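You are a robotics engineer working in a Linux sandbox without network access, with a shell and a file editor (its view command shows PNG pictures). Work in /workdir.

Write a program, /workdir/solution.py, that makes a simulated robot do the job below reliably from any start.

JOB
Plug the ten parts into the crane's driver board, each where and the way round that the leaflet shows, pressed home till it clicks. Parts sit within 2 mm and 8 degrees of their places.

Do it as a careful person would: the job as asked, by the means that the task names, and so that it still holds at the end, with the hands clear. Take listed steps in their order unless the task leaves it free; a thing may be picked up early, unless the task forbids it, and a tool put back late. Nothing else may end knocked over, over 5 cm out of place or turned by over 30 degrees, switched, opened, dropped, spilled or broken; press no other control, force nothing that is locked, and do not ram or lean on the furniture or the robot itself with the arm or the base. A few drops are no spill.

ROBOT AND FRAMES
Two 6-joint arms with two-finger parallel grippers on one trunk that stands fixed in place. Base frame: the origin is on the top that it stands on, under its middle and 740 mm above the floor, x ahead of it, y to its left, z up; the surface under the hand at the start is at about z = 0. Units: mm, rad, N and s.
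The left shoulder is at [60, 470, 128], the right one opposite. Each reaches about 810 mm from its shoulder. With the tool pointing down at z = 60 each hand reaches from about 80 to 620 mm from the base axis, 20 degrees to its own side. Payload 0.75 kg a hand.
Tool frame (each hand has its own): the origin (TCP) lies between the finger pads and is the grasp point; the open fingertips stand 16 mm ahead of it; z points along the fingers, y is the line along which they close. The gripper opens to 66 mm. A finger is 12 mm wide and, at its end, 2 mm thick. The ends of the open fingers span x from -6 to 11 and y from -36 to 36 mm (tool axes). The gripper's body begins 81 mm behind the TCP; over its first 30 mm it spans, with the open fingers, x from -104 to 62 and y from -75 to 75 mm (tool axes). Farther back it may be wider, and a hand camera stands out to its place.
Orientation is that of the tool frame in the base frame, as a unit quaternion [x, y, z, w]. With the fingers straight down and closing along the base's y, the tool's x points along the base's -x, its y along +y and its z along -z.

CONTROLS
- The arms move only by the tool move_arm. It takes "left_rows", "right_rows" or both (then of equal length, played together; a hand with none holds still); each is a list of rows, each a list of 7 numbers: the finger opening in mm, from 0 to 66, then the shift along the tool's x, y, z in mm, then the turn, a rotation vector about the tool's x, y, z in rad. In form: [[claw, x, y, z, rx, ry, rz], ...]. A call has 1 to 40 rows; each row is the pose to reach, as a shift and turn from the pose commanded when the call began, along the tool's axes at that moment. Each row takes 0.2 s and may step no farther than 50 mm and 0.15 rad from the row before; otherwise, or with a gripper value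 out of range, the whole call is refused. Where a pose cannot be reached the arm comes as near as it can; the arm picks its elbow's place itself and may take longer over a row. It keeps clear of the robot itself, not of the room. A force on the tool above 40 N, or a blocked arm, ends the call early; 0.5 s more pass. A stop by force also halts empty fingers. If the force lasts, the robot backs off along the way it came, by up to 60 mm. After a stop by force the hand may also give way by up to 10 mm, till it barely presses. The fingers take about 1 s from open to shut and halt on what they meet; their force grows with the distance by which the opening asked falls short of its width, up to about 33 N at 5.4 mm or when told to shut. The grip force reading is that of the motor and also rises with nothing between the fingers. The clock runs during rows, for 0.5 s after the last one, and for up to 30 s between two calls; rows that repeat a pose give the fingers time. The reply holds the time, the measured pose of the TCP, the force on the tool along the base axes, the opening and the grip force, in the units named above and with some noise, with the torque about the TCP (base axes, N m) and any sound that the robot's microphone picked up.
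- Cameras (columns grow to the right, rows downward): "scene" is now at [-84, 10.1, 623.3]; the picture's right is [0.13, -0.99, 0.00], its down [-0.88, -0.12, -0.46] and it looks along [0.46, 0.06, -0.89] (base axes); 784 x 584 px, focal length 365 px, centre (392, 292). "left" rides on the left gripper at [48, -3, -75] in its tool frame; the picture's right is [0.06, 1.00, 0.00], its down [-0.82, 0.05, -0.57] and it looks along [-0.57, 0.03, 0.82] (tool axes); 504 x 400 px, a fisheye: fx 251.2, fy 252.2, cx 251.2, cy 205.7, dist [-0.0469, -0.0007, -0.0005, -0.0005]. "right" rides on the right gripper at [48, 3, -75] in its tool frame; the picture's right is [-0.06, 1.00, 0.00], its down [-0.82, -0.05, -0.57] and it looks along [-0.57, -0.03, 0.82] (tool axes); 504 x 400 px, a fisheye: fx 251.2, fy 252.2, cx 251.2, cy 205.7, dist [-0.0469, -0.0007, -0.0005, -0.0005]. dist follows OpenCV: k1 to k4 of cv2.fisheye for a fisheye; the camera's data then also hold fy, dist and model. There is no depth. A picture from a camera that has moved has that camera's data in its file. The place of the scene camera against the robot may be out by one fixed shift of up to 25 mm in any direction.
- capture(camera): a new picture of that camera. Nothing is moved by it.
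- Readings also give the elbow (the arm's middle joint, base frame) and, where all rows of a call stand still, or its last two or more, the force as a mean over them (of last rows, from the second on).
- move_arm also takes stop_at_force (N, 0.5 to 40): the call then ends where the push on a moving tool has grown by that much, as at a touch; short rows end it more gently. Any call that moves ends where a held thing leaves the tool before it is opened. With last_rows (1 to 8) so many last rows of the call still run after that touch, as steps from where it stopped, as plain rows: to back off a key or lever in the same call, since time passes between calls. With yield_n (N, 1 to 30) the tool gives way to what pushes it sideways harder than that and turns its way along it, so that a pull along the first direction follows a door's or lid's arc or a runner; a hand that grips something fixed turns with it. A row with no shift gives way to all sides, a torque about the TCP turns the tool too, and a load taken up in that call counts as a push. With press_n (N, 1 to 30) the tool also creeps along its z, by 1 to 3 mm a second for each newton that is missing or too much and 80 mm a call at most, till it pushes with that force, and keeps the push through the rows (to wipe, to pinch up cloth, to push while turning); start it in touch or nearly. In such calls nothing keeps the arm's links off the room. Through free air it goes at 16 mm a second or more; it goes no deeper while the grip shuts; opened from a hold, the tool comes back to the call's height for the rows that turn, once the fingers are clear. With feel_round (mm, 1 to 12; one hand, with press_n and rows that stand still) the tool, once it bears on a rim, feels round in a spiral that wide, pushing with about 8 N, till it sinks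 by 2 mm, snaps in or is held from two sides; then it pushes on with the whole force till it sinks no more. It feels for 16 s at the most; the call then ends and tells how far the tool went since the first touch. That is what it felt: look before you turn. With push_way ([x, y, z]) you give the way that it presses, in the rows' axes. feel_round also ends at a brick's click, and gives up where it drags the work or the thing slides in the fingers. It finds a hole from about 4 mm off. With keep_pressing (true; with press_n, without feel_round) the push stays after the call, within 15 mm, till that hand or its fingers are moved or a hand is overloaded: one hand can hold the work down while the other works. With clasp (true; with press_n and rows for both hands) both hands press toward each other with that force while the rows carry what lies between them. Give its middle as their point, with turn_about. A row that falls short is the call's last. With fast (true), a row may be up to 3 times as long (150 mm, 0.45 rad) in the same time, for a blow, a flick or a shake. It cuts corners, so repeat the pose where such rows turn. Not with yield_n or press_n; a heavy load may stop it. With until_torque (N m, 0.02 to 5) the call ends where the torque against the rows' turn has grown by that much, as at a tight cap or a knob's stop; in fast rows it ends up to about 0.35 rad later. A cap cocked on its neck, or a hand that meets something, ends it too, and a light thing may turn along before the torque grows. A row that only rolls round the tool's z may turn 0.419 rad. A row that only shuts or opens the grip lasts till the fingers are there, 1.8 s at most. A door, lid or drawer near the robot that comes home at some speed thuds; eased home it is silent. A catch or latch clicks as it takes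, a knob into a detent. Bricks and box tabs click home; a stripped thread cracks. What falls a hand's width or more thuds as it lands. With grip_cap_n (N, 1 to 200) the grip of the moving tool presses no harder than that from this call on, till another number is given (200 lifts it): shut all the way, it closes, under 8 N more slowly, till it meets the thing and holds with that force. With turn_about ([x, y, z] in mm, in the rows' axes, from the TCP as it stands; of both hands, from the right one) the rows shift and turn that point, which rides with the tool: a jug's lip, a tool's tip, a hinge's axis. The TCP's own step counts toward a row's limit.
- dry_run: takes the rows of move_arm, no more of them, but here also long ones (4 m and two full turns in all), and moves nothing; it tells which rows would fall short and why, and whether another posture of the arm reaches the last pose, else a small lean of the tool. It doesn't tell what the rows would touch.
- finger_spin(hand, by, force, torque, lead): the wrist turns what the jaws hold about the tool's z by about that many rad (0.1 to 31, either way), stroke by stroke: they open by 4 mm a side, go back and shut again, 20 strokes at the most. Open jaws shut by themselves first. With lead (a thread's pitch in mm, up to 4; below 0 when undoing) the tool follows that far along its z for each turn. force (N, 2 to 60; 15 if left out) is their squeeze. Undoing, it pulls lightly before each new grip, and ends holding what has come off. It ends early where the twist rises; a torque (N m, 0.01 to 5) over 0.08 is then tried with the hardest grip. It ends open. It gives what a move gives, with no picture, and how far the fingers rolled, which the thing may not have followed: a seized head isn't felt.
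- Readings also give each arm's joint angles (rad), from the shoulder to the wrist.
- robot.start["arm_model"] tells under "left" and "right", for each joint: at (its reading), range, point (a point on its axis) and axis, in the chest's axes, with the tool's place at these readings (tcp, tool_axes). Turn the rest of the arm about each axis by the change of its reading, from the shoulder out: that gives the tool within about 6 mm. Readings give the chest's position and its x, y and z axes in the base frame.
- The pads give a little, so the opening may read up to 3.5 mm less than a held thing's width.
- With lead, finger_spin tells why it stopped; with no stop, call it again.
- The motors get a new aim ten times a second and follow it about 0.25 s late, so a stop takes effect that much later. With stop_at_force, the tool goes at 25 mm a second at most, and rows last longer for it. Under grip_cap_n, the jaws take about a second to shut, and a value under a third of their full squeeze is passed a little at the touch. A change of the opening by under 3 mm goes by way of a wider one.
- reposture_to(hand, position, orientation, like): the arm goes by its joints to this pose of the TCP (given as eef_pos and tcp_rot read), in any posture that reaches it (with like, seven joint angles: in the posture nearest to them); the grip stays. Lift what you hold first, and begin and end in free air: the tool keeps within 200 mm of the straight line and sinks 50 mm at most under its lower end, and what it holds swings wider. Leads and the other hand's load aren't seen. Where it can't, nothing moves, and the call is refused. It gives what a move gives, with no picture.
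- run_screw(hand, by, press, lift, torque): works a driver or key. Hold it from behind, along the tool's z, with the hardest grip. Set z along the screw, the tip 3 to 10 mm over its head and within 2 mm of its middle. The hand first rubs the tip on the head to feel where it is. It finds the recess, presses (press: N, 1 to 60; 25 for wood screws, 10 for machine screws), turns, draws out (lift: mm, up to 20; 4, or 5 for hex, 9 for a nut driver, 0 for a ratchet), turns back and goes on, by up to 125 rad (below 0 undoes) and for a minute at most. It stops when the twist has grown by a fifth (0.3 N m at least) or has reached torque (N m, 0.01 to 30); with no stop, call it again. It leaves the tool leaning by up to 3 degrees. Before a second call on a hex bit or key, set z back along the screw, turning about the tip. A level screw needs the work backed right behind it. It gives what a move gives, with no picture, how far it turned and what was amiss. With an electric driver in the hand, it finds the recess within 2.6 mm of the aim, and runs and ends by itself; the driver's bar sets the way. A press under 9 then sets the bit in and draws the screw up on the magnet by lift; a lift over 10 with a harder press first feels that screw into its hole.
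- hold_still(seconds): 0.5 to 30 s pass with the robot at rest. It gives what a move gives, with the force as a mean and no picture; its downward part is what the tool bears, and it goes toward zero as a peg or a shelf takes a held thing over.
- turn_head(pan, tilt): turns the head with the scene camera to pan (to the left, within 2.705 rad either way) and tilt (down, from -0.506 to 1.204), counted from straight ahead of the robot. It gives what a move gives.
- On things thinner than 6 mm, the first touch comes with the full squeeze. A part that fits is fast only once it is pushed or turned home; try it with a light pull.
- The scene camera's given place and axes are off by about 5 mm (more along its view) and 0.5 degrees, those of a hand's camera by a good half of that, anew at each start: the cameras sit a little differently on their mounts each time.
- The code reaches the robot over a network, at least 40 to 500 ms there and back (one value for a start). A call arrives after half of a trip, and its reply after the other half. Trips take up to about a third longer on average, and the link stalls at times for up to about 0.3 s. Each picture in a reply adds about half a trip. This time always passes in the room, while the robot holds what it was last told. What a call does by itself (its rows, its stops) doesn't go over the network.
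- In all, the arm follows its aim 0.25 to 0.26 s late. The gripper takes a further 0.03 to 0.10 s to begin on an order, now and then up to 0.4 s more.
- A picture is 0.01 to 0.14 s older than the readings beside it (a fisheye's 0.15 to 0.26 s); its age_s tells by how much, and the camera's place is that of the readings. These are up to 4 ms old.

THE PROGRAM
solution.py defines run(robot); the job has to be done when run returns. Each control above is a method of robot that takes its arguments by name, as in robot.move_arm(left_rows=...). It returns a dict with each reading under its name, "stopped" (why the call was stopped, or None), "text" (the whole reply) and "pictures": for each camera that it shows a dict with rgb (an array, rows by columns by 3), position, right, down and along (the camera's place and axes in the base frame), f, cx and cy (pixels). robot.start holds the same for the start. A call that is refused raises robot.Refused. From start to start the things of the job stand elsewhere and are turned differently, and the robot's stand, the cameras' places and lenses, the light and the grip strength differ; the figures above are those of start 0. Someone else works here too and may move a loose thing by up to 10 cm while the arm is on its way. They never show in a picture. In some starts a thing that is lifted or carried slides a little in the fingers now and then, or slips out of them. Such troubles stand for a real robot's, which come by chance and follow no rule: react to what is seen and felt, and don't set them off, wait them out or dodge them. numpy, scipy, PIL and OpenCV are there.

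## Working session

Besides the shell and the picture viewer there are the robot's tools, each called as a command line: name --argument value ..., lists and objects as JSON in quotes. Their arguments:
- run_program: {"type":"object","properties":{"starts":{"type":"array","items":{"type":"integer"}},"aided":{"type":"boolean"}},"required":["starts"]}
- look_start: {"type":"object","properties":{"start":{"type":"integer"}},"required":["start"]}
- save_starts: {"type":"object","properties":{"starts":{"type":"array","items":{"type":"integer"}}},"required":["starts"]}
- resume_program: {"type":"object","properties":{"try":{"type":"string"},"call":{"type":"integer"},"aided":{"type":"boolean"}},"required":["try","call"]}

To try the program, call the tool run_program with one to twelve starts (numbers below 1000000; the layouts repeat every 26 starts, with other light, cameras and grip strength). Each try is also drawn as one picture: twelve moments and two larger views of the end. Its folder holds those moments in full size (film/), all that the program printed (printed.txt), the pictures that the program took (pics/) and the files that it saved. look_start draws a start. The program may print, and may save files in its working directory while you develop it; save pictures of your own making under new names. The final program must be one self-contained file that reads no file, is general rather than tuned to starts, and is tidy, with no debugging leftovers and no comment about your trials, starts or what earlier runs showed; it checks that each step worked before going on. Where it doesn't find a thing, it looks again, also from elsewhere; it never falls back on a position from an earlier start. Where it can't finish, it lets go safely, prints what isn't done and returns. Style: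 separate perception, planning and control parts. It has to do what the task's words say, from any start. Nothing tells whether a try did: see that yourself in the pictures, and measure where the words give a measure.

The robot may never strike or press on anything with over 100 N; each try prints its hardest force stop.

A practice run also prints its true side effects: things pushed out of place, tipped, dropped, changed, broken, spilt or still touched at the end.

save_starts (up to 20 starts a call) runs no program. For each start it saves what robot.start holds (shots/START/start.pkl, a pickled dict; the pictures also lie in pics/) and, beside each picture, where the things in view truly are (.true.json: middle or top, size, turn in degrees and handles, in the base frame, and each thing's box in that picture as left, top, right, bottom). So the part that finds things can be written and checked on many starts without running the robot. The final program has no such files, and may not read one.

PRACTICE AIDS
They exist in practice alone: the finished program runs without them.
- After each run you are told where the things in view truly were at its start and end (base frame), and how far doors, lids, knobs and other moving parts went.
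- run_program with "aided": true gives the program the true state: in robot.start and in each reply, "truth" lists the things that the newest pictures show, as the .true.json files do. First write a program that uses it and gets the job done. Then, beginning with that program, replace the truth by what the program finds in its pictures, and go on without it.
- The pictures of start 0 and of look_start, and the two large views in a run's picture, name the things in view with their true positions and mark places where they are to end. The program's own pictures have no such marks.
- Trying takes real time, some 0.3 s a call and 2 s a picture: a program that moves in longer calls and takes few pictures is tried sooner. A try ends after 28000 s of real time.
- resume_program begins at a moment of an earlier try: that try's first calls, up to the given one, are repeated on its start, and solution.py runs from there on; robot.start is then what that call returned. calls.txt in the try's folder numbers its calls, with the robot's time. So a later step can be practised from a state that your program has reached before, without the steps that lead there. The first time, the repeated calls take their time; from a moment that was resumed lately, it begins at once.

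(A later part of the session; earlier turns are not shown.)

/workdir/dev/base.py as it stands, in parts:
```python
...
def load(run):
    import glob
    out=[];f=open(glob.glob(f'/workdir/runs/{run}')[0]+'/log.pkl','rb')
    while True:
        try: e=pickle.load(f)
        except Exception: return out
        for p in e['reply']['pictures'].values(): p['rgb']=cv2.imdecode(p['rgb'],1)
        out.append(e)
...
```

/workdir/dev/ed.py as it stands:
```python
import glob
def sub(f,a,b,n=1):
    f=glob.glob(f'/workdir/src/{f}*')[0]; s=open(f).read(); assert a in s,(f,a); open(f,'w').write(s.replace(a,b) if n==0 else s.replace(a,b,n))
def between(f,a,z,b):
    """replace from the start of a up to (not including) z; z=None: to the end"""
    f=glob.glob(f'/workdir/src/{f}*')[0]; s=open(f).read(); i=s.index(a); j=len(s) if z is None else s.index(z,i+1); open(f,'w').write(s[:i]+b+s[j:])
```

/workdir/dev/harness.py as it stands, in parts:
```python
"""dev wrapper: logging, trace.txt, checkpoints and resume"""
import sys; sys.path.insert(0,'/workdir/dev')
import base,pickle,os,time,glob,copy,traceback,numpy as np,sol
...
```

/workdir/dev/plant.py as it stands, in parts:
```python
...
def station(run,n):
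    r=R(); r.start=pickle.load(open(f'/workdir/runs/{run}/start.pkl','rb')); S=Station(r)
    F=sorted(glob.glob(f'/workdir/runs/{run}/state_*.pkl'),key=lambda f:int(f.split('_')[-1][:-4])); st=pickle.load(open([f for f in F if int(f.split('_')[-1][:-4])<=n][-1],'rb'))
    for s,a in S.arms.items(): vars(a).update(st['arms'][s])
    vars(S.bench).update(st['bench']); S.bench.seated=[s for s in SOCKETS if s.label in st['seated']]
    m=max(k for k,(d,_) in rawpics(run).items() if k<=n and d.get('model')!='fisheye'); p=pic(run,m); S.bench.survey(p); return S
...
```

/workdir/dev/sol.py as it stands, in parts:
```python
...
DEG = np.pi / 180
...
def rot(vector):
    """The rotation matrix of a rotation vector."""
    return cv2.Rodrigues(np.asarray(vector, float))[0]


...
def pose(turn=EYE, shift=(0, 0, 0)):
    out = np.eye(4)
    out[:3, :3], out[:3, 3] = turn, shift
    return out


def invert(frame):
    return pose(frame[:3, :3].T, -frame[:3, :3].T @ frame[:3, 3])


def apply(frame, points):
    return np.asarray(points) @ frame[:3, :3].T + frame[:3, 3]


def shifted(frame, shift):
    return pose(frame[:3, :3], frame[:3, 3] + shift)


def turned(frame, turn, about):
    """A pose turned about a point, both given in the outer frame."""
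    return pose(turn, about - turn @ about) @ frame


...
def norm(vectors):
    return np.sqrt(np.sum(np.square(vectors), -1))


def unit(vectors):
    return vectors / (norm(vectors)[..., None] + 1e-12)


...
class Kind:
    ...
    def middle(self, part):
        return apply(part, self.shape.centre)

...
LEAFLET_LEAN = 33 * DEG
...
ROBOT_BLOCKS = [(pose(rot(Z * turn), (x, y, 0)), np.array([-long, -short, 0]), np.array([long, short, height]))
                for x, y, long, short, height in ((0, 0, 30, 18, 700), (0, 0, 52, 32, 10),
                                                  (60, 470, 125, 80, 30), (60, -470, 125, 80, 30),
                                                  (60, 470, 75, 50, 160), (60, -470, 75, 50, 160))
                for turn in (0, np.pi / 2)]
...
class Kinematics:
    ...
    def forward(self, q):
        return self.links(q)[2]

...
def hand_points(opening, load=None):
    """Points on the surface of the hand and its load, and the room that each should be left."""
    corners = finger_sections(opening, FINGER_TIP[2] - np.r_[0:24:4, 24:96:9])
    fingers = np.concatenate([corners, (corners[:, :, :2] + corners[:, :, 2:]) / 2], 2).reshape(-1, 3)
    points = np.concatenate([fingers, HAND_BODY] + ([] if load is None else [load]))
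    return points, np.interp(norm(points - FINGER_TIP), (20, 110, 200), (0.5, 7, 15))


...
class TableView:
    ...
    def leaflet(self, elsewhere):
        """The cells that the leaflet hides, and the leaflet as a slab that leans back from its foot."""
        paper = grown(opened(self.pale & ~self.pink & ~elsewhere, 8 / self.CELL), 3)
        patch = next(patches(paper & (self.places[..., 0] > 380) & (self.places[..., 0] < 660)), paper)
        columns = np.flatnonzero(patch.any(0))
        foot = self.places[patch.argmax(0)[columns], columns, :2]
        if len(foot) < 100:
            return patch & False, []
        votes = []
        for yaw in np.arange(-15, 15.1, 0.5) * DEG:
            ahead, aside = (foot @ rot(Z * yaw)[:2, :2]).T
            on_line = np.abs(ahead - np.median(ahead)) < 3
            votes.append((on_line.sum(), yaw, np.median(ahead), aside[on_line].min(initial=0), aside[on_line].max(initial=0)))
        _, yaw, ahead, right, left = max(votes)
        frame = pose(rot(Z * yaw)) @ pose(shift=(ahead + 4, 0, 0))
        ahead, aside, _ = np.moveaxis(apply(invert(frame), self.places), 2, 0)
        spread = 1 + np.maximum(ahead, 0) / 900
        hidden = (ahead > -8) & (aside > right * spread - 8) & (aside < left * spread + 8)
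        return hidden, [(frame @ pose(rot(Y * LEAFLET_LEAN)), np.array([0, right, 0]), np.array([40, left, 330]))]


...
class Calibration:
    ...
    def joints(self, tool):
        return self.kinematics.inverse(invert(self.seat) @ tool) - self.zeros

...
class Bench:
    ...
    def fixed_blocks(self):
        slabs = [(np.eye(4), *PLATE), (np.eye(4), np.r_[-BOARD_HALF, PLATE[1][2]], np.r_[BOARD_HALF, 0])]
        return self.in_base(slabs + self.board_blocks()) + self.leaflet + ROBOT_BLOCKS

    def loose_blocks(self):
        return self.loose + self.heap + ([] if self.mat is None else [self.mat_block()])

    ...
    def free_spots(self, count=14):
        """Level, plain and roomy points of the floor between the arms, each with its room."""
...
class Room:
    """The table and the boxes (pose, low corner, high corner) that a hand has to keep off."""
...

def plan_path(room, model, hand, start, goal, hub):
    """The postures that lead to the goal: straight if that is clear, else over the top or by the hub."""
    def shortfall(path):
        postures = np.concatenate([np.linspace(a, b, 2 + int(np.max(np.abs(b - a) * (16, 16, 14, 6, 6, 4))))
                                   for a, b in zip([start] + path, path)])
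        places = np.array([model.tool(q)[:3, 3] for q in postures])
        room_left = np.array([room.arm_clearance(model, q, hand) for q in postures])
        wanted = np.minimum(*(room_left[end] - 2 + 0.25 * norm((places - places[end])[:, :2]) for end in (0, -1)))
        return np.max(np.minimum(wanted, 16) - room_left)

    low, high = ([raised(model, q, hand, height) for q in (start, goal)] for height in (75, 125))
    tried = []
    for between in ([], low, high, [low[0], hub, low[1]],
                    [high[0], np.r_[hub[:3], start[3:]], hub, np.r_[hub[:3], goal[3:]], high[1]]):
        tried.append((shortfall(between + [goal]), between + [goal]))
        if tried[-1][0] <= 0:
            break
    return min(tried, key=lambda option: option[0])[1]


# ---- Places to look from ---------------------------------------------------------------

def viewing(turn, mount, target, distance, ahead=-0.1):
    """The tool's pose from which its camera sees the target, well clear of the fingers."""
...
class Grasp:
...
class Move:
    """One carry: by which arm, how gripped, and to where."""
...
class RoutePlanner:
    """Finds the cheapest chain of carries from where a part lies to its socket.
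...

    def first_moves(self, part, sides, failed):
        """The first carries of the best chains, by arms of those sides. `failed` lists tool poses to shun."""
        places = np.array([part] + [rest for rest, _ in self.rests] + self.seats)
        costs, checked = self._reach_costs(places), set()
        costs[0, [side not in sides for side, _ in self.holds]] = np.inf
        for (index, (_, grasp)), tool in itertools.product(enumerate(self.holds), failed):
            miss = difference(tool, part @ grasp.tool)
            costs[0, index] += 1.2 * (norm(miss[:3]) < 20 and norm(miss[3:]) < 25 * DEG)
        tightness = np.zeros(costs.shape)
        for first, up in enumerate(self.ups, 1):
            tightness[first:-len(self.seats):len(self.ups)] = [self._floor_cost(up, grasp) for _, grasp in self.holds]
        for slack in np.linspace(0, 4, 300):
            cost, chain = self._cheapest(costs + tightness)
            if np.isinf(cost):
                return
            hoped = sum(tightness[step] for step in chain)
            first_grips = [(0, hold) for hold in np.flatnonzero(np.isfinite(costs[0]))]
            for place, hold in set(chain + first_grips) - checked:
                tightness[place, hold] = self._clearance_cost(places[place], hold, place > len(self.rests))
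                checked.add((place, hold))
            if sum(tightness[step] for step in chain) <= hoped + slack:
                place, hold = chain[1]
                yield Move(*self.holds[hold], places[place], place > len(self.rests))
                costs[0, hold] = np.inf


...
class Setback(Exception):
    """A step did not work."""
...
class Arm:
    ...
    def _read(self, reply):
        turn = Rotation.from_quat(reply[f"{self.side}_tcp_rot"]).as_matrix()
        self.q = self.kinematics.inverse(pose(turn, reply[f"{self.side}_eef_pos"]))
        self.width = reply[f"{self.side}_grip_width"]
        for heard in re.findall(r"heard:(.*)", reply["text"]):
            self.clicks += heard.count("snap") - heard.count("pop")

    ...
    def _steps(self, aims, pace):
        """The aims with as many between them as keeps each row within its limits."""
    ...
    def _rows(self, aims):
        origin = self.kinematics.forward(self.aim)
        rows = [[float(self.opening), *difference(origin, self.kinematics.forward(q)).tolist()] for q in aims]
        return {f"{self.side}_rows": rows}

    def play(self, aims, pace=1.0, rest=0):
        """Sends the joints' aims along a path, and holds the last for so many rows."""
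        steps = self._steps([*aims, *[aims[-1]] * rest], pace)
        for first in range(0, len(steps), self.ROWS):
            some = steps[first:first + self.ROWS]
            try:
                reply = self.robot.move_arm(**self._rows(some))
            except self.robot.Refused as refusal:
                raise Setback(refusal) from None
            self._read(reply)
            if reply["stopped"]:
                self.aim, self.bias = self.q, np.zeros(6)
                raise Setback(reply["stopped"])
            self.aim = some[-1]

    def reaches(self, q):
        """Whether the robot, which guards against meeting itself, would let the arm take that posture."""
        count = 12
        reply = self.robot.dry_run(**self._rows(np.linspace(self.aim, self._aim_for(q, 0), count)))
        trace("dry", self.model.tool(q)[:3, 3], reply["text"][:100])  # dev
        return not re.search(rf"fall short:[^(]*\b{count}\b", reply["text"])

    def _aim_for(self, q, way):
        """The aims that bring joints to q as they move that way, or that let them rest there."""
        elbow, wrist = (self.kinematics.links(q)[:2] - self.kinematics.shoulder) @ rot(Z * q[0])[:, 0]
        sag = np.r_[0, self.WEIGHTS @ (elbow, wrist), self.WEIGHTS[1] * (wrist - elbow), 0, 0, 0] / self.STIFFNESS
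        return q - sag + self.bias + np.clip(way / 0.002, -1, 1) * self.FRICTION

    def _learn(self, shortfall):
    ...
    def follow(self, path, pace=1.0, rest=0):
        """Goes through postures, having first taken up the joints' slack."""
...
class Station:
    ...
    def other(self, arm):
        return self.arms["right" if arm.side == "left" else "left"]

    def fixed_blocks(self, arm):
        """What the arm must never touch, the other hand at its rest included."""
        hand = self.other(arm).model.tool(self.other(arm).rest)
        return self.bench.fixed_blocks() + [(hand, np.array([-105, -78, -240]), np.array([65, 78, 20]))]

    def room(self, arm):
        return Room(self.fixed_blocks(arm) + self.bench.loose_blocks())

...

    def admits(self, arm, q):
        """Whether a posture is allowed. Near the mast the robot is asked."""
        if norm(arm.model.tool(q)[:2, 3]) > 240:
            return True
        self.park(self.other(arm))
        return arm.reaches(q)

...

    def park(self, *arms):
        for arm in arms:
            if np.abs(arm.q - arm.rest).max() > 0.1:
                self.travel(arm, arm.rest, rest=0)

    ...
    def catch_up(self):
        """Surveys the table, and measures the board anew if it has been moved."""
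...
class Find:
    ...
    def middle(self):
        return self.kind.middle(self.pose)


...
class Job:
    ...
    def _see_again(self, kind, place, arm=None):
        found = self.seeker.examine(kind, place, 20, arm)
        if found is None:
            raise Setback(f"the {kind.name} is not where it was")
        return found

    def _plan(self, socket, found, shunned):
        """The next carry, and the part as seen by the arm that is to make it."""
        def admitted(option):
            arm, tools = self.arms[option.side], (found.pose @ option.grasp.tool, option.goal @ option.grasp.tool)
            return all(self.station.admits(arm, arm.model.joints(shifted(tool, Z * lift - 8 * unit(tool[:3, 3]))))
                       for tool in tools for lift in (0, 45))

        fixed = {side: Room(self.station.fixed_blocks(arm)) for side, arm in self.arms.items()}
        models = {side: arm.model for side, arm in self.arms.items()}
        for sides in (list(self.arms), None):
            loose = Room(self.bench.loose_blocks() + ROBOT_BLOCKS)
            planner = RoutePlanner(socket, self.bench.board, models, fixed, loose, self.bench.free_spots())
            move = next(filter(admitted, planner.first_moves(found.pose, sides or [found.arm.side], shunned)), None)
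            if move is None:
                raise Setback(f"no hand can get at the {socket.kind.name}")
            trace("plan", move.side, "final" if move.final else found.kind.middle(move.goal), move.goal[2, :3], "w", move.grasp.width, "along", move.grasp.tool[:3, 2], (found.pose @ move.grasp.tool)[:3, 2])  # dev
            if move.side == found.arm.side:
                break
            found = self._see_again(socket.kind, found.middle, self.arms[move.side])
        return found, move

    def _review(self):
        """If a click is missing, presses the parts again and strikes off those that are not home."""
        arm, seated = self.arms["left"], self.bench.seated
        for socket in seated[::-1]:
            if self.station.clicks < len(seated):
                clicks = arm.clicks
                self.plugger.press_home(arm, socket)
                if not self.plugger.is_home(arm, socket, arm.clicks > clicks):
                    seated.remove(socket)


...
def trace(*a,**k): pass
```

View /tmp/a.png

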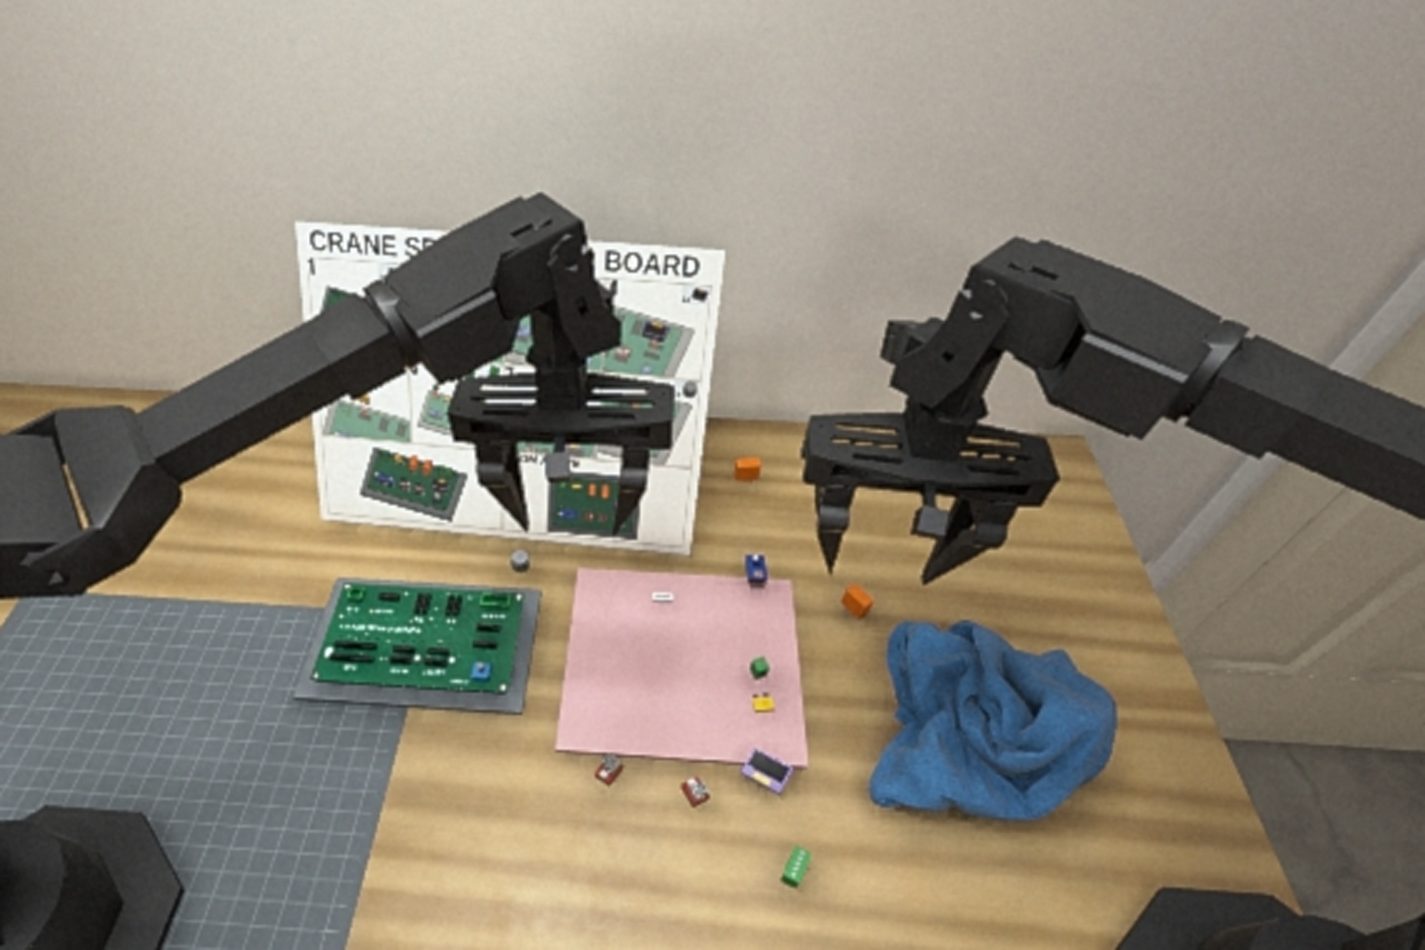

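```bash
cd /workdir && cp -r src bak/src016 && cat > /tmp/e.py <<'E'
import sys; sys.path.insert(0,'/workdir/dev')
from ed import *
between('30','def plan_path(','    def shortfall','''def plan_paths(room, model, hand, start, goal, hub):
    """Ways to the goal, as lists of postures: straight, over the top, by the hub. The clear ones come first."""
''')
between('30','    tried = []\n','\n\n# ---- Places to look','''    tight = []
    for between in ([], low, high, [low[0], hub, low[1]],
                    [high[0], np.r_[hub[:3], start[3:]], hub, np.r_[hub[:3], goal[3:]], high[1]]):
        lacking = shortfall(between + [goal])
        if lacking <= 0:
            yield between + [goal]
        else:
            tight.append((lacking, between + [goal]))
    yield from (path for _, path in sorted(tight, key=lambda option: option[0]))
''')
between('31','    def first_moves(','        places = np.array([part]','''    def first_moves(self, part, sides, failed):
        """The first carries of the best chains, by arms of those sides. `failed` lists tool poses to shun.

        Where no square grip will do, the fingers come a little askew and turn the part as they shut.
        """
        for skew in (0, 8, -8, 16, -16):
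            askew = turned(part, rot(Z * skew * DEG), self.kind.middle(part))
            for side, grasp, goal, final in self._first_carries(askew, sides, failed):
                yield Move(side, Grasp(invert(part) @ askew @ grasp.tool, grasp.width, grasp.cost), goal, final)

    def _first_carries(self, part, sides, failed):
''')
sub('31','yield Move(*self.holds[hold], places[place], place > len(self.rests))','yield *self.holds[hold], places[place], place > len(self.rests)')
between('40','    def reaches(','    def _aim_for','''    def may_follow(self, path):
        """Whether the robot, which guards against meeting itself, would let the arm go through those postures."""
        aims = [self._aim_for(q, 0) for q in path]
        steps = next(steps for steps in (self._steps(aims, 1.3 ** n) for n in itertools.count()) if len(steps) <= self.ROWS)
        try:
            reply = self.robot.dry_run(**self._rows(steps))
        except self.robot.Refused:
            return False
        trace("dry", len(path), self.model.tool(path[-1])[:3, 3], reply["text"][:150])  # dev
        return "fall short" not in reply["text"]

''')
between('41','    def admits(','    def park(','''    def _paths(self, arm, goal):
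        hand = hand_points(max(arm.width, arm.opening), arm.load and apply(arm.load.pose, arm.load.kind.shape.corners))
        return plan_paths(self.room(arm), arm.model, hand, arm.q, goal, arm.rest)

    def _permitted_path(self, arm, goal):
        """One of the best ways to a posture that the robot itself has nothing against, or None."""
        return next(filter(arm.may_follow, itertools.islice(self._paths(arm, goal), 4)), None)

    @staticmethod
    def _near_mast(arm, q):
        return norm(arm.model.tool(q)[:2, 3]) < 240

    def admits(self, arm, q):
        """Whether the arm may take a posture. Near the mast the robot is asked."""
        if not self._near_mast(arm, q):
            return True
        self.park(self.other(arm))
        return self._permitted_path(arm, q) is not None

    def travel(self, arm, goal, rest=2):
        """Takes an arm to a posture, with the other one out of the way."""
        if goal is not arm.rest:
            self.park(self.other(arm))
        path = self._permitted_path(arm, goal) if self._near_mast(arm, goal) or self._near_mast(arm, arm.q) else None
        arm.follow(path or next(self._paths(arm, goal)), 1.0, rest)

''')
between('45','    def _plan(','    def _review','''    def _plan(self, socket, found, shunned):
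        """The next carry, and the part as seen by the arm that is to make it."""
        sides = list(self.arms)
        while move := self._next_move(socket, found, sides, shunned):
            if move.side != found.arm.side:
                sides.remove(move.side)
                found = self._see_again(socket.kind, found.middle, self.arms[move.side])
                move = self._next_move(socket, found, [move.side], shunned)
            if move:
                trace("plan", move.side, "final" if move.final else found.kind.middle(move.goal), move.goal[2, :3], "w", move.grasp.width, "along", move.grasp.tool[:3, 2], (found.pose @ move.grasp.tool)[:3, 2])  # dev
                return found, move
        raise Setback(f"no hand can get at the {socket.kind.name}")

    def _next_move(self, socket, found, sides, shunned):
        def admitted(move):
            arm, tools = self.arms[move.side], (found.pose @ move.grasp.tool, move.goal @ move.grasp.tool)
            return all(self.station.admits(arm, arm.model.joints(shifted(tool, Z * lift - 8 * unit(tool[:3, 3]))))
                       for tool in tools for lift in (0, 45))

        fixed = {side: Room(self.station.fixed_blocks(arm)) for side, arm in self.arms.items()}
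        models = {side: arm.model for side, arm in self.arms.items()}
        loose = Room(self.bench.loose_blocks() + ROBOT_BLOCKS)
        planner = RoutePlanner(socket, self.bench.board, models, fixed, loose, self.bench.free_spots())
        return next(filter(admitted, planner.first_moves(found.pose, sides, shunned)), None)

''')
sub('21','''        return hidden, [(frame @ pose(rot(Y * LEAFLET_LEAN)), np.array([0, right, 0]), np.array([40, left, 330]))]''','''        return hidden, [(frame @ pose(rot(Y * LEAFLET_LEAN)), np.array([0, right, 0]), np.array([40, left, 330])),
                        (frame, np.array([160, right, 0]), np.array([200, left, 265]))]''')
sub('21','and the leaflet as a slab that leans back from its foot','and its two leaves; the front one leans back from its foot')
E
python3 /tmp/e.py && python3 --version && ./py dev/plant.py '016_*'
```

```text
Python 3.13.15
016_start15 SPEED 2 0.4s ('right', array([270.,  20.,  15.]), array([0., 1., 0.])) 5.8168804017527656
016_start16 K2 4 0.4s ('right', array([292.,  20.,  20.]), array([-0.,  0.,  1.])) 3.783281399536255
016_start18 HOIST 5 0.4s ('left', array([308.,  26.,  17.]), array([1., 0., 0.])) 5.6506606083254685
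016_start3 HOIST 6 0.4s ('right', array([186., -38.,  11.]), array([1., 0., 0.])) 4.580011634890483
016_start3 5 V 4 0.3s ('right', array([216.,  20.,  10.]), array([-0.,  0.,  1.])) 3.810430080729615
016_start4 CPU 2 0.3s ('left', array([274., 287.,  29.]), array([0., 0., 1.])) 1.9610806755712842
016_start4 HOIST 2 0.3s ('right', array([344., -20.,  14.]), array([ 0., -1.,  0.])) 4.553405294388494
7 0.3592193126678467
```

```bash
cd /workdir && cat > dev/hooks.py <<'E'
import sol,numpy as np
from sol import *
def resync(job):
    S=job.station; a=S.arms['left']; r=S.robot
    S.catch_up()
    def rep(tag):
        sol.trace(tag,((a.q-a.rest)*1e3).round(1))
    def cycle(tag):
        for k in range(2):
            a.bias[:]=0; a.follow([a.rest+np.array([-.1,-.1,.1,.1,.1,.1])]); a.bias[:]=0; a.follow([a.rest],1,2); rep(tag)
    cycle('before')
    # spoil the tracked aim on purpose
    r.move_arm(left_rows=[[66,10,5,-8,0.03,0.02,0.05]])
    cycle('spoilt')
    aim=a._aim_for(a.q,0); T=a.kinematics.forward(aim); q=a.q
    x=r.reposture_to(hand='left',position=T[:3,3].tolist(),orientation=Rotation.from_matrix(T[:3,:3]).as_quat().tolist(),like=list(map(float,r.hold_still(seconds=0.5)['left_joint angles'])))
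    sol.trace(x['text'],x['stopped']); a._read(x); a.aim=aim; sol.trace('moved',((a.q-q)*1e3).round(1))
    cycle('resynced')
E
./mk "resume='016',hook=__import__('hooks').resync"; ls runs/016_start4/state*; python3 -c "
import pickle; s=pickle.load(open('/workdir/runs/016_start4/start.pkl','rb')); print([k for k in s])"
```

```text
runs/016_start4/state_120.pkl
runs/016_start4/state_172.pkl
runs/016_start4/state_196.pkl
runs/016_start4/state_236.pkl
runs/016_start4/state_271.pkl
runs/016_start4/state_303.pkl
runs/016_start4/state_37.pkl
runs/016_start4/state_382.pkl
runs/016_start4/state_413.pkl
runs/016_start4/state_443.pkl
['stopped', 'text', 'time_s', 'left_eef_pos', 'left_tcp_rot', 'left_ft_force', 'left_wrist_torque', 'left_grip_width', 'left_gripper_force', 'left_joint angles', 'left_elbow', 'right_eef_pos', 'right_tcp_rot', 'right_ft_force', 'right_wrist_torque', 'right_grip_width', 'right_gripper_force', 'right_joint angles', 'right_elbow', 'chest position', 'chest axes', 'head pan, tilt', 'pictures', 'arm_model']
```

resume_program --try "016_start4" --call 37

```text
start 4: the program ran to its end; ended at 84 s after 8 calls; force stops 0; side effects: none; picture: runs/017_start4/film.png
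truly, at the start (base frame, mm): processor module middle [77.0, -27.0, 9.0], turned -75.0 degrees; amplifier module middle [278.0, -170.0, 9.0], turned 129.0 degrees; amplifier module middle [383.0, -88.0, 18.0], turned 129.0 degrees; display module middle [244.0, 37.0, 14.0], turned -106.0 degrees; plug-in relay middle [264.0, -22.0, 20.0], turned -172.0 degrees; plug-in relay middle [409.0, 35.0, 20.0], turned -113.0 degrees; flat fuse middle [438.0, -52.0, 3.0], turned -117.0 degrees; short terminal plug middle [438.0, 188.0, 11.0], turned -100.0 degrees; long terminal plug middle [416.0, -160.0, 14.0], turned -64.0 degrees; speed knob middle [239.0, 87.0, 12.0], turned 83.0 degrees; blue club t-shirt middle [255.0, -315.0, 31.0], its own corners (two of the hem, then the upper outer ends) [[251.0, -311.0, 31.0], [257.0, -329.0, 1.0], [276.0, -258.0, 1.0], [311.0, -409.0, 1.0]], the middle of its top edge [324.0, -319.0, 2.0], 19% lying open; antistatic parts board middle [310.0, -35.0, 6.0], turned -90.0 degrees; socketed circuit board middle [310.0, 225.0, 17.0], turned -90.0 degrees; leaflet middle [577.0, 77.0, 133.0], turned -91.0 degrees
truly, at the end (base frame, mm): processor module middle [77.0, -27.0, 9.0], turned -75.0 degrees; amplifier module middle [278.0, -170.0, 9.0], turned 129.0 degrees; amplifier module middle [383.0, -88.0, 18.0], turned 129.0 degrees; display module middle [244.0, 37.0, 14.0], turned -106.0 degrees; plug-in relay middle [264.0, -22.0, 20.0], turned -172.0 degrees; plug-in relay middle [409.0, 35.0, 20.0], turned -113.0 degrees; flat fuse middle [438.0, -52.0, 3.0], turned -117.0 degrees; short terminal plug middle [438.0, 188.0, 11.0], turned -100.0 degrees; long terminal plug middle [416.0, -160.0, 14.0], turned -64.0 degrees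; speed knob middle [239.0, 87.0, 12.0], turned 83.0 degrees; blue club t-shirt middle [255.0, -315.0, 31.0], its own corners (two of the hem, then the upper outer ends) [[251.0, -311.0, 31.0], [257.0, -329.0, 1.0], [276.0, -258.0, 1.0], [311.0, -409.0, 1.0]], the middle of its top edge [324.0, -319.0, 2.0], 19% lying open; socketed circuit board middle [310.0, 225.0, 17.0], turned -90.0 degrees; antistatic parts board middle [310.0, -35.0, 6.0], turned -90.0 degrees; yellow duster middle [235.0, 758.0, 16.0], its own corners [[326.0, 855.0, 18.0], [314.0, 799.0, 16.0], [144.0, 679.0, 1.0], [189.0, 832.0, 1.0]], 33% lying open; blue bench towel middle [95.0, 790.0, 16.0], its own corners [[75.0, 785.0, 1.0], [27.0, 713.0, 2.0], [141.0, 700.0, 1.0], [144.0, 941.0, 1.0]], 39% lying open
Traceback (most recent call last):
  File "/workdir/dev/harness.py", line 53, in run
    try: hook(job) if hook else job.run()
         ~~~~^^^^^
  File "/workdir/dev/hooks.py", line 14, in resync
    cycle('spoilt')
    ~~~~~^^^^^^^^^^
  File "/workdir/dev/hooks.py", line 10, in cycle
    a.bias[:]=0; a.follow([a.rest+np.array([-.1,-.1,.1,.1,.1,.1])]); a.bias[:]=0; a.follow([a.rest],1,2); rep(tag)
                 ~~~~~~~~^^^^^^^^^^^^^^^^^^^^^^^^^^^^^^^^^^^^^^^^^^
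  File "/workdir/dev/sol.py", line 1808, in follow
    raise Setback(f"the {self.side} arm did not get where it was sent")
sol.Setback: the left arm did not get where it was sent

seated 0 cpu 1
```

```bash
cd /workdir && sed -i 's/\[66,10,5,-8,0.03,0.02,0.05\]/[66,5,3,-4,0.01,0.01,0.02]/' dev/hooks.py
```

```text
(no output)
```

resume_program --try "016_start4" --call 37

```text
start 4: the program ran to its end; ended at 96 s after 17 calls; force stops 0; side effects: none; picture: runs/018_start4/film.png
truly, at the start (base frame, mm): processor module middle [77.0, -27.0, 9.0], turned -75.0 degrees; amplifier module middle [278.0, -170.0, 9.0], turned 129.0 degrees; amplifier module middle [383.0, -88.0, 18.0], turned 129.0 degrees; display module middle [244.0, 37.0, 14.0], turned -106.0 degrees; plug-in relay middle [264.0, -22.0, 20.0], turned -172.0 degrees; plug-in relay middle [409.0, 35.0, 20.0], turned -113.0 degrees; flat fuse middle [438.0, -52.0, 3.0], turned -117.0 degrees; short terminal plug middle [438.0, 188.0, 11.0], turned -100.0 degrees; long terminal plug middle [416.0, -160.0, 14.0], turned -64.0 degrees; speed knob middle [239.0, 87.0, 12.0], turned 83.0 degrees; blue club t-shirt middle [255.0, -315.0, 31.0], its own corners (two of the hem, then the upper outer ends) [[251.0, -311.0, 31.0], [257.0, -329.0, 1.0], [276.0, -258.0, 1.0], [311.0, -409.0, 1.0]], the middle of its top edge [324.0, -319.0, 2.0], 19% lying open; antistatic parts board middle [310.0, -35.0, 6.0], turned -90.0 degrees; socketed circuit board middle [310.0, 225.0, 17.0], turned -90.0 degrees; leaflet middle [577.0, 77.0, 133.0], turned -91.0 degrees
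truly, at the end (base frame, mm): processor module middle [77.0, -27.0, 9.0], turned -75.0 degrees; amplifier module middle [278.0, -170.0, 9.0], turned 129.0 degrees; amplifier module middle [383.0, -88.0, 18.0], turned 129.0 degrees; display module middle [244.0, 37.0, 14.0], turned -106.0 degrees; plug-in relay middle [264.0, -22.0, 20.0], turned -172.0 degrees; plug-in relay middle [409.0, 35.0, 20.0], turned -113.0 degrees; flat fuse middle [438.0, -52.0, 3.0], turned -117.0 degrees; short terminal plug middle [438.0, 188.0, 11.0], turned -100.0 degrees; long terminal plug middle [416.0, -160.0, 14.0], turned -64.0 degrees; speed knob middle [239.0, 87.0, 12.0], turned 83.0 degrees; blue club t-shirt middle [255.0, -315.0, 31.0], its own corners (two of the hem, then the upper outer ends) [[251.0, -311.0, 31.0], [257.0, -329.0, 1.0], [276.0, -258.0, 1.0], [311.0, -409.0, 1.0]], the middle of its top edge [324.0, -319.0, 2.0], 19% lying open; socketed circuit board middle [310.0, 225.0, 17.0], turned -90.0 degrees; antistatic parts board middle [310.0, -35.0, 6.0], turned -90.0 degrees; yellow duster middle [235.0, 758.0, 16.0], its own corners [[326.0, 855.0, 18.0], [314.0, 799.0, 16.0], [144.0, 679.0, 1.0], [189.0, 832.0, 1.0]], 33% lying open; leaflet middle [577.0, 77.0, 133.0], turned -91.0 degrees
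seated 0 cpu 1
```

```bash
cd /workdir && cat runs/018_start4/trace.txt | cut -c1-250
```

```text
resumed /workdir/runs/016_start4/state_37.pkl
41 79s before [-1.00 13.7 -2.70 5.7 4.2 -1.90]
43 82s before [-0.60 11.3 -0.60 4.0 2.20 1.00]
46 86s spoilt [17.0 -5.8 -2.80 -3.5 32.4 40.9]
48 88s spoilt [15.0 -0.60 -6.5 -2.10 35.1 38.6]
50 90s time_s: 90.3
left_eef_pos: [288.2, 382.6, 152.3]
left_tcp_rot: [0.21, 0.978, 0.0, -0.009]
left_ft_force: [4.5, -0.7, 4.8]
left_wrist_torque: [0.11, 0.26, -0.05]
left_grip_width: 66.0
left_gripper_force: 0.0
left_joint angles: [0.365, -0.333, 0.0, 2.169, 0.002, 1.321, -0.059]
left_elbow: [21.0, 485.0, 431.0]
right_eef_pos: [278.3, -351.9, 203.4]
right_tcp_rot: [-0.296, 0.955, 0.002, 0.006]
right_ft_force: [5.8, 3.0, 0.9]
right_wrist_torque: [0.11, 0.0, 0.06]
right_grip_width: 66.0
right_gripper_force: 0.0
right_joint angles: [0.496, -0.37, 0.0, 2.028, 0.0, 1.471, -0.106]
right_elbow: [14.0, -495.0, 429.1]
chest position: [-0.2, -0.1, 128.1]
chest axes: [[1.0, 0.0, 0.0], [0.0, 1.0, 0.0], [0.0, 0.0, 1.0]]
head pan, tilt: [0.126, 0.974] None
50 90s moved [-5.6 1.70 -2.30 -0.70 -9.6 -5.4]
52 93s resynced [1.20 7.5 0.50 2.70 0.60 1.20]
54 96s resynced [-3.4 11.9 -0.90 2.30 -0.50 -3.4]
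54 96s end cpu 1
```

```bash
cd /workdir && grep -h '!!' runs/01[456]_*/trace.txt | cut -c1-260 | head -20; grep -c '!!' runs/01[456]_*/trace.txt
```

```text
   !! 48 left hand out of reach, approached as far as the arm can: row 3 (row 3: the arm would meet the robot's body; short by 8.0 mm and 0.0 rad)
   !! 49 left hand out of reach, approached as far as the arm can: row 1 (row 1: the arm would meet the robot's body; short by 6.0 mm and 0.035 rad)
   !! 64 left hand out of reach, approached as far as the arm can: row 3 (row 3: the arm would meet the robot's body; short by 8.0 mm and 0.0 rad)
   !! 65 left hand out of reach, approached as far as the arm can: row 3 (row 3: the arm would meet the robot's body; short by 6.0 mm and 0.0 rad)
   !! 66 left hand out of reach, approached as far as the arm can: row 1 (row 1: the arm would meet the robot's body; short by 9.0 mm and 0.0 rad)
runs/014_start0/trace.txt:0
runs/014_start10/trace.txt:0
runs/014_start15/trace.txt:0
runs/014_start2/trace.txt:0
runs/014_start3/trace.txt:0
runs/014_start4/trace.txt:5
runs/014_start5/trace.txt:0
runs/014_start7/trace.txt:0
runs/014_start8/trace.txt:0
runs/014_start9/trace.txt:0
runs/015_start4/trace.txt:0
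runs/016_start11/trace.txt:0
runs/016_start13/trace.txt:0
runs/016_start15/trace.txt:0
runs/016_start16/trace.txt:0
runs/016_start17/trace.txt:0
runs/016_start18/trace.txt:0
runs/016_start19/trace.txt:0
runs/016_start20/trace.txt:0
runs/016_start3/trace.txt:0
runs/016_start4/trace.txt:0
```

```bash
cd /workdir && cat > /tmp/e.py <<'E'
import sys; sys.path.insert(0,'/workdir/dev')
from ed import *
between('40','''            if reply["stopped"]:
''','    def may_follow','''            self.aim = some[-1]
            if reply["stopped"] or "out of reach" in reply["text"]:
                self._aim_afresh(reply[f"{self.side}_joint angles"])
            if reply["stopped"]:
                raise Setback(reply["stopped"])

    def _aim_afresh(self, angles):
        """After a move that was cut short, makes the pose where the arm stands its aim again."""
        self.aim, self.bias, tool = self.q, np.zeros(6), self.kinematics.forward(self.q)
        with contextlib.suppress(self.robot.Refused):
            self._read(self.robot.reposture_to(
                hand=self.side, position=tool[:3, 3].tolist(), like=list(angles),
                orientation=Rotation.from_matrix(tool[:3, :3]).as_quat().tolist()))

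''')
E
python3 /tmp/e.py; W=200 ./tr 016_start20 167 200 all
```

```text
167 261s seat [0.25 -0.12 0.01] 0.75 0.53 -0.03
167 261s ===== FUSE cpu 26
173 272s examine flat fuse right [476 -78 8.0] [473 -77 9.2] [0.01 0.84 -0.54] 0.90 0.06
175 279s examine flat fuse right [473 -77 9.2] [473 -78 9.0] [0.04 -0.84 -0.55] 0.93 0.07
175 279s plan right [304 20.0 8.3] [0.00 -1.00 0.00] w 19 along [0.00 0.71 0.71] [0.20 -0.06 -0.98]
177 283s hover [-0.14 0.03 0.00] 0.49 0.96
179 286s     glide [0.40 0.84 -0.12] [0.49 -0.58 0.03] [-1.00 3.0 -3.0 3.0 4.0 -1.00]
180 287s     lower 5 [-0.44 -0.14 4.6] [-0.06 0.00 -0.04] [-1.00 2.00 -3.0 2.00 3.0 -1.00] [-2.00 13.0 12.0 -2.00 -9.0 2.00]
181 288s     lower 2.50 [-0.70 -1.24 0.89] [-0.41 0.25 0.04] [-1.00 1.00 -3.0 3.0 -0.00 -0.00] [-1.00 16.0 11.0 -1.00 -4.0 2.00]
182 289s     lower -3 [-0.61 -1.01 0.79] [-0.30 0.26 0.06] [-1.00 1.00 -3.0 3.0 -4.0 1.00] [-1.00 23.0 11.0 -1.00 -8.0 2.00]
182 289s at grasp [0.33 -0.99 -0.83] 0.79
184 290s   readings 0.32 0.32 0.95
184 290s held 18.0 None
184 290s PRINT FUSE: the flat fuse does not sit in the fingers as it should
188 295s     glide [0.01 0.67 -0.58] [0.41 -0.25 0.24] [-1.00 -9.0 -3.0 0.00 -1.00 -1.00]
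189 296s     lower 6 [-1.24 -0.67 7.9] [0.22 -0.13 0.01] [-1.00 -6.0 -3.0 -2.00 -6.0 1.00] [-0.00 24.0 -5.0 1.00 7.0 -2.00]
190 297s     lower 3 [1.77 1.63 8.3] [0.77 -0.71 0.09] [-1.00 -1.00 -3.0 -1.00 -2.00 1.00] [1.00 16.0 2.00 -3.0 -7.0 3.0]
191 299s     lower -2.50 [1.04 0.91 0.22] [0.33 -0.24 0.05] [-1.00 -1.00 -3.0 -0.00 2.00 1.00] [1.00 20.0 2.00 -1.00 -4.0 1.00]
191 299s put [0.97 0.82 0.22]
199 312s examine flat fuse right [482 -80 8.0] [478 -79 7.5] [-0.01 0.91 -0.40] 0.98 0.06
```

```bash
cd /workdir && ./py dev/ev.py 016_start20:167-200
```

```text
(no output)
```

View /tmp/a.png

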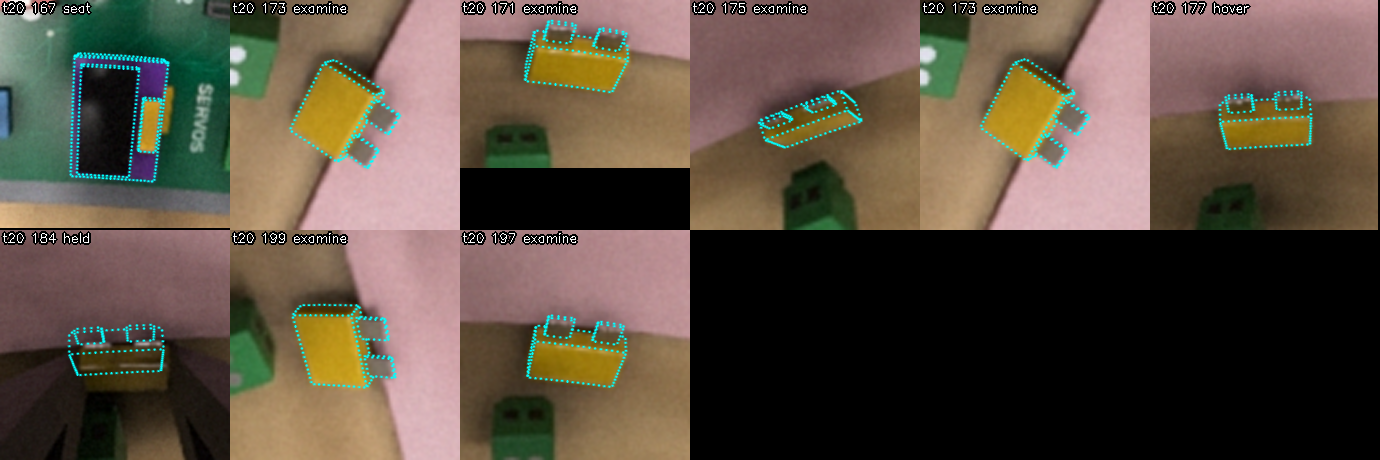

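```bash
cd /workdir && ./mk "limit=1000,setup='Job.SETBACKS=4;Job.ROUNDS=1'" && df -h /workdir | tail -1
```

```text
/dev/vda        252G  4.9G   77G   7% /
```

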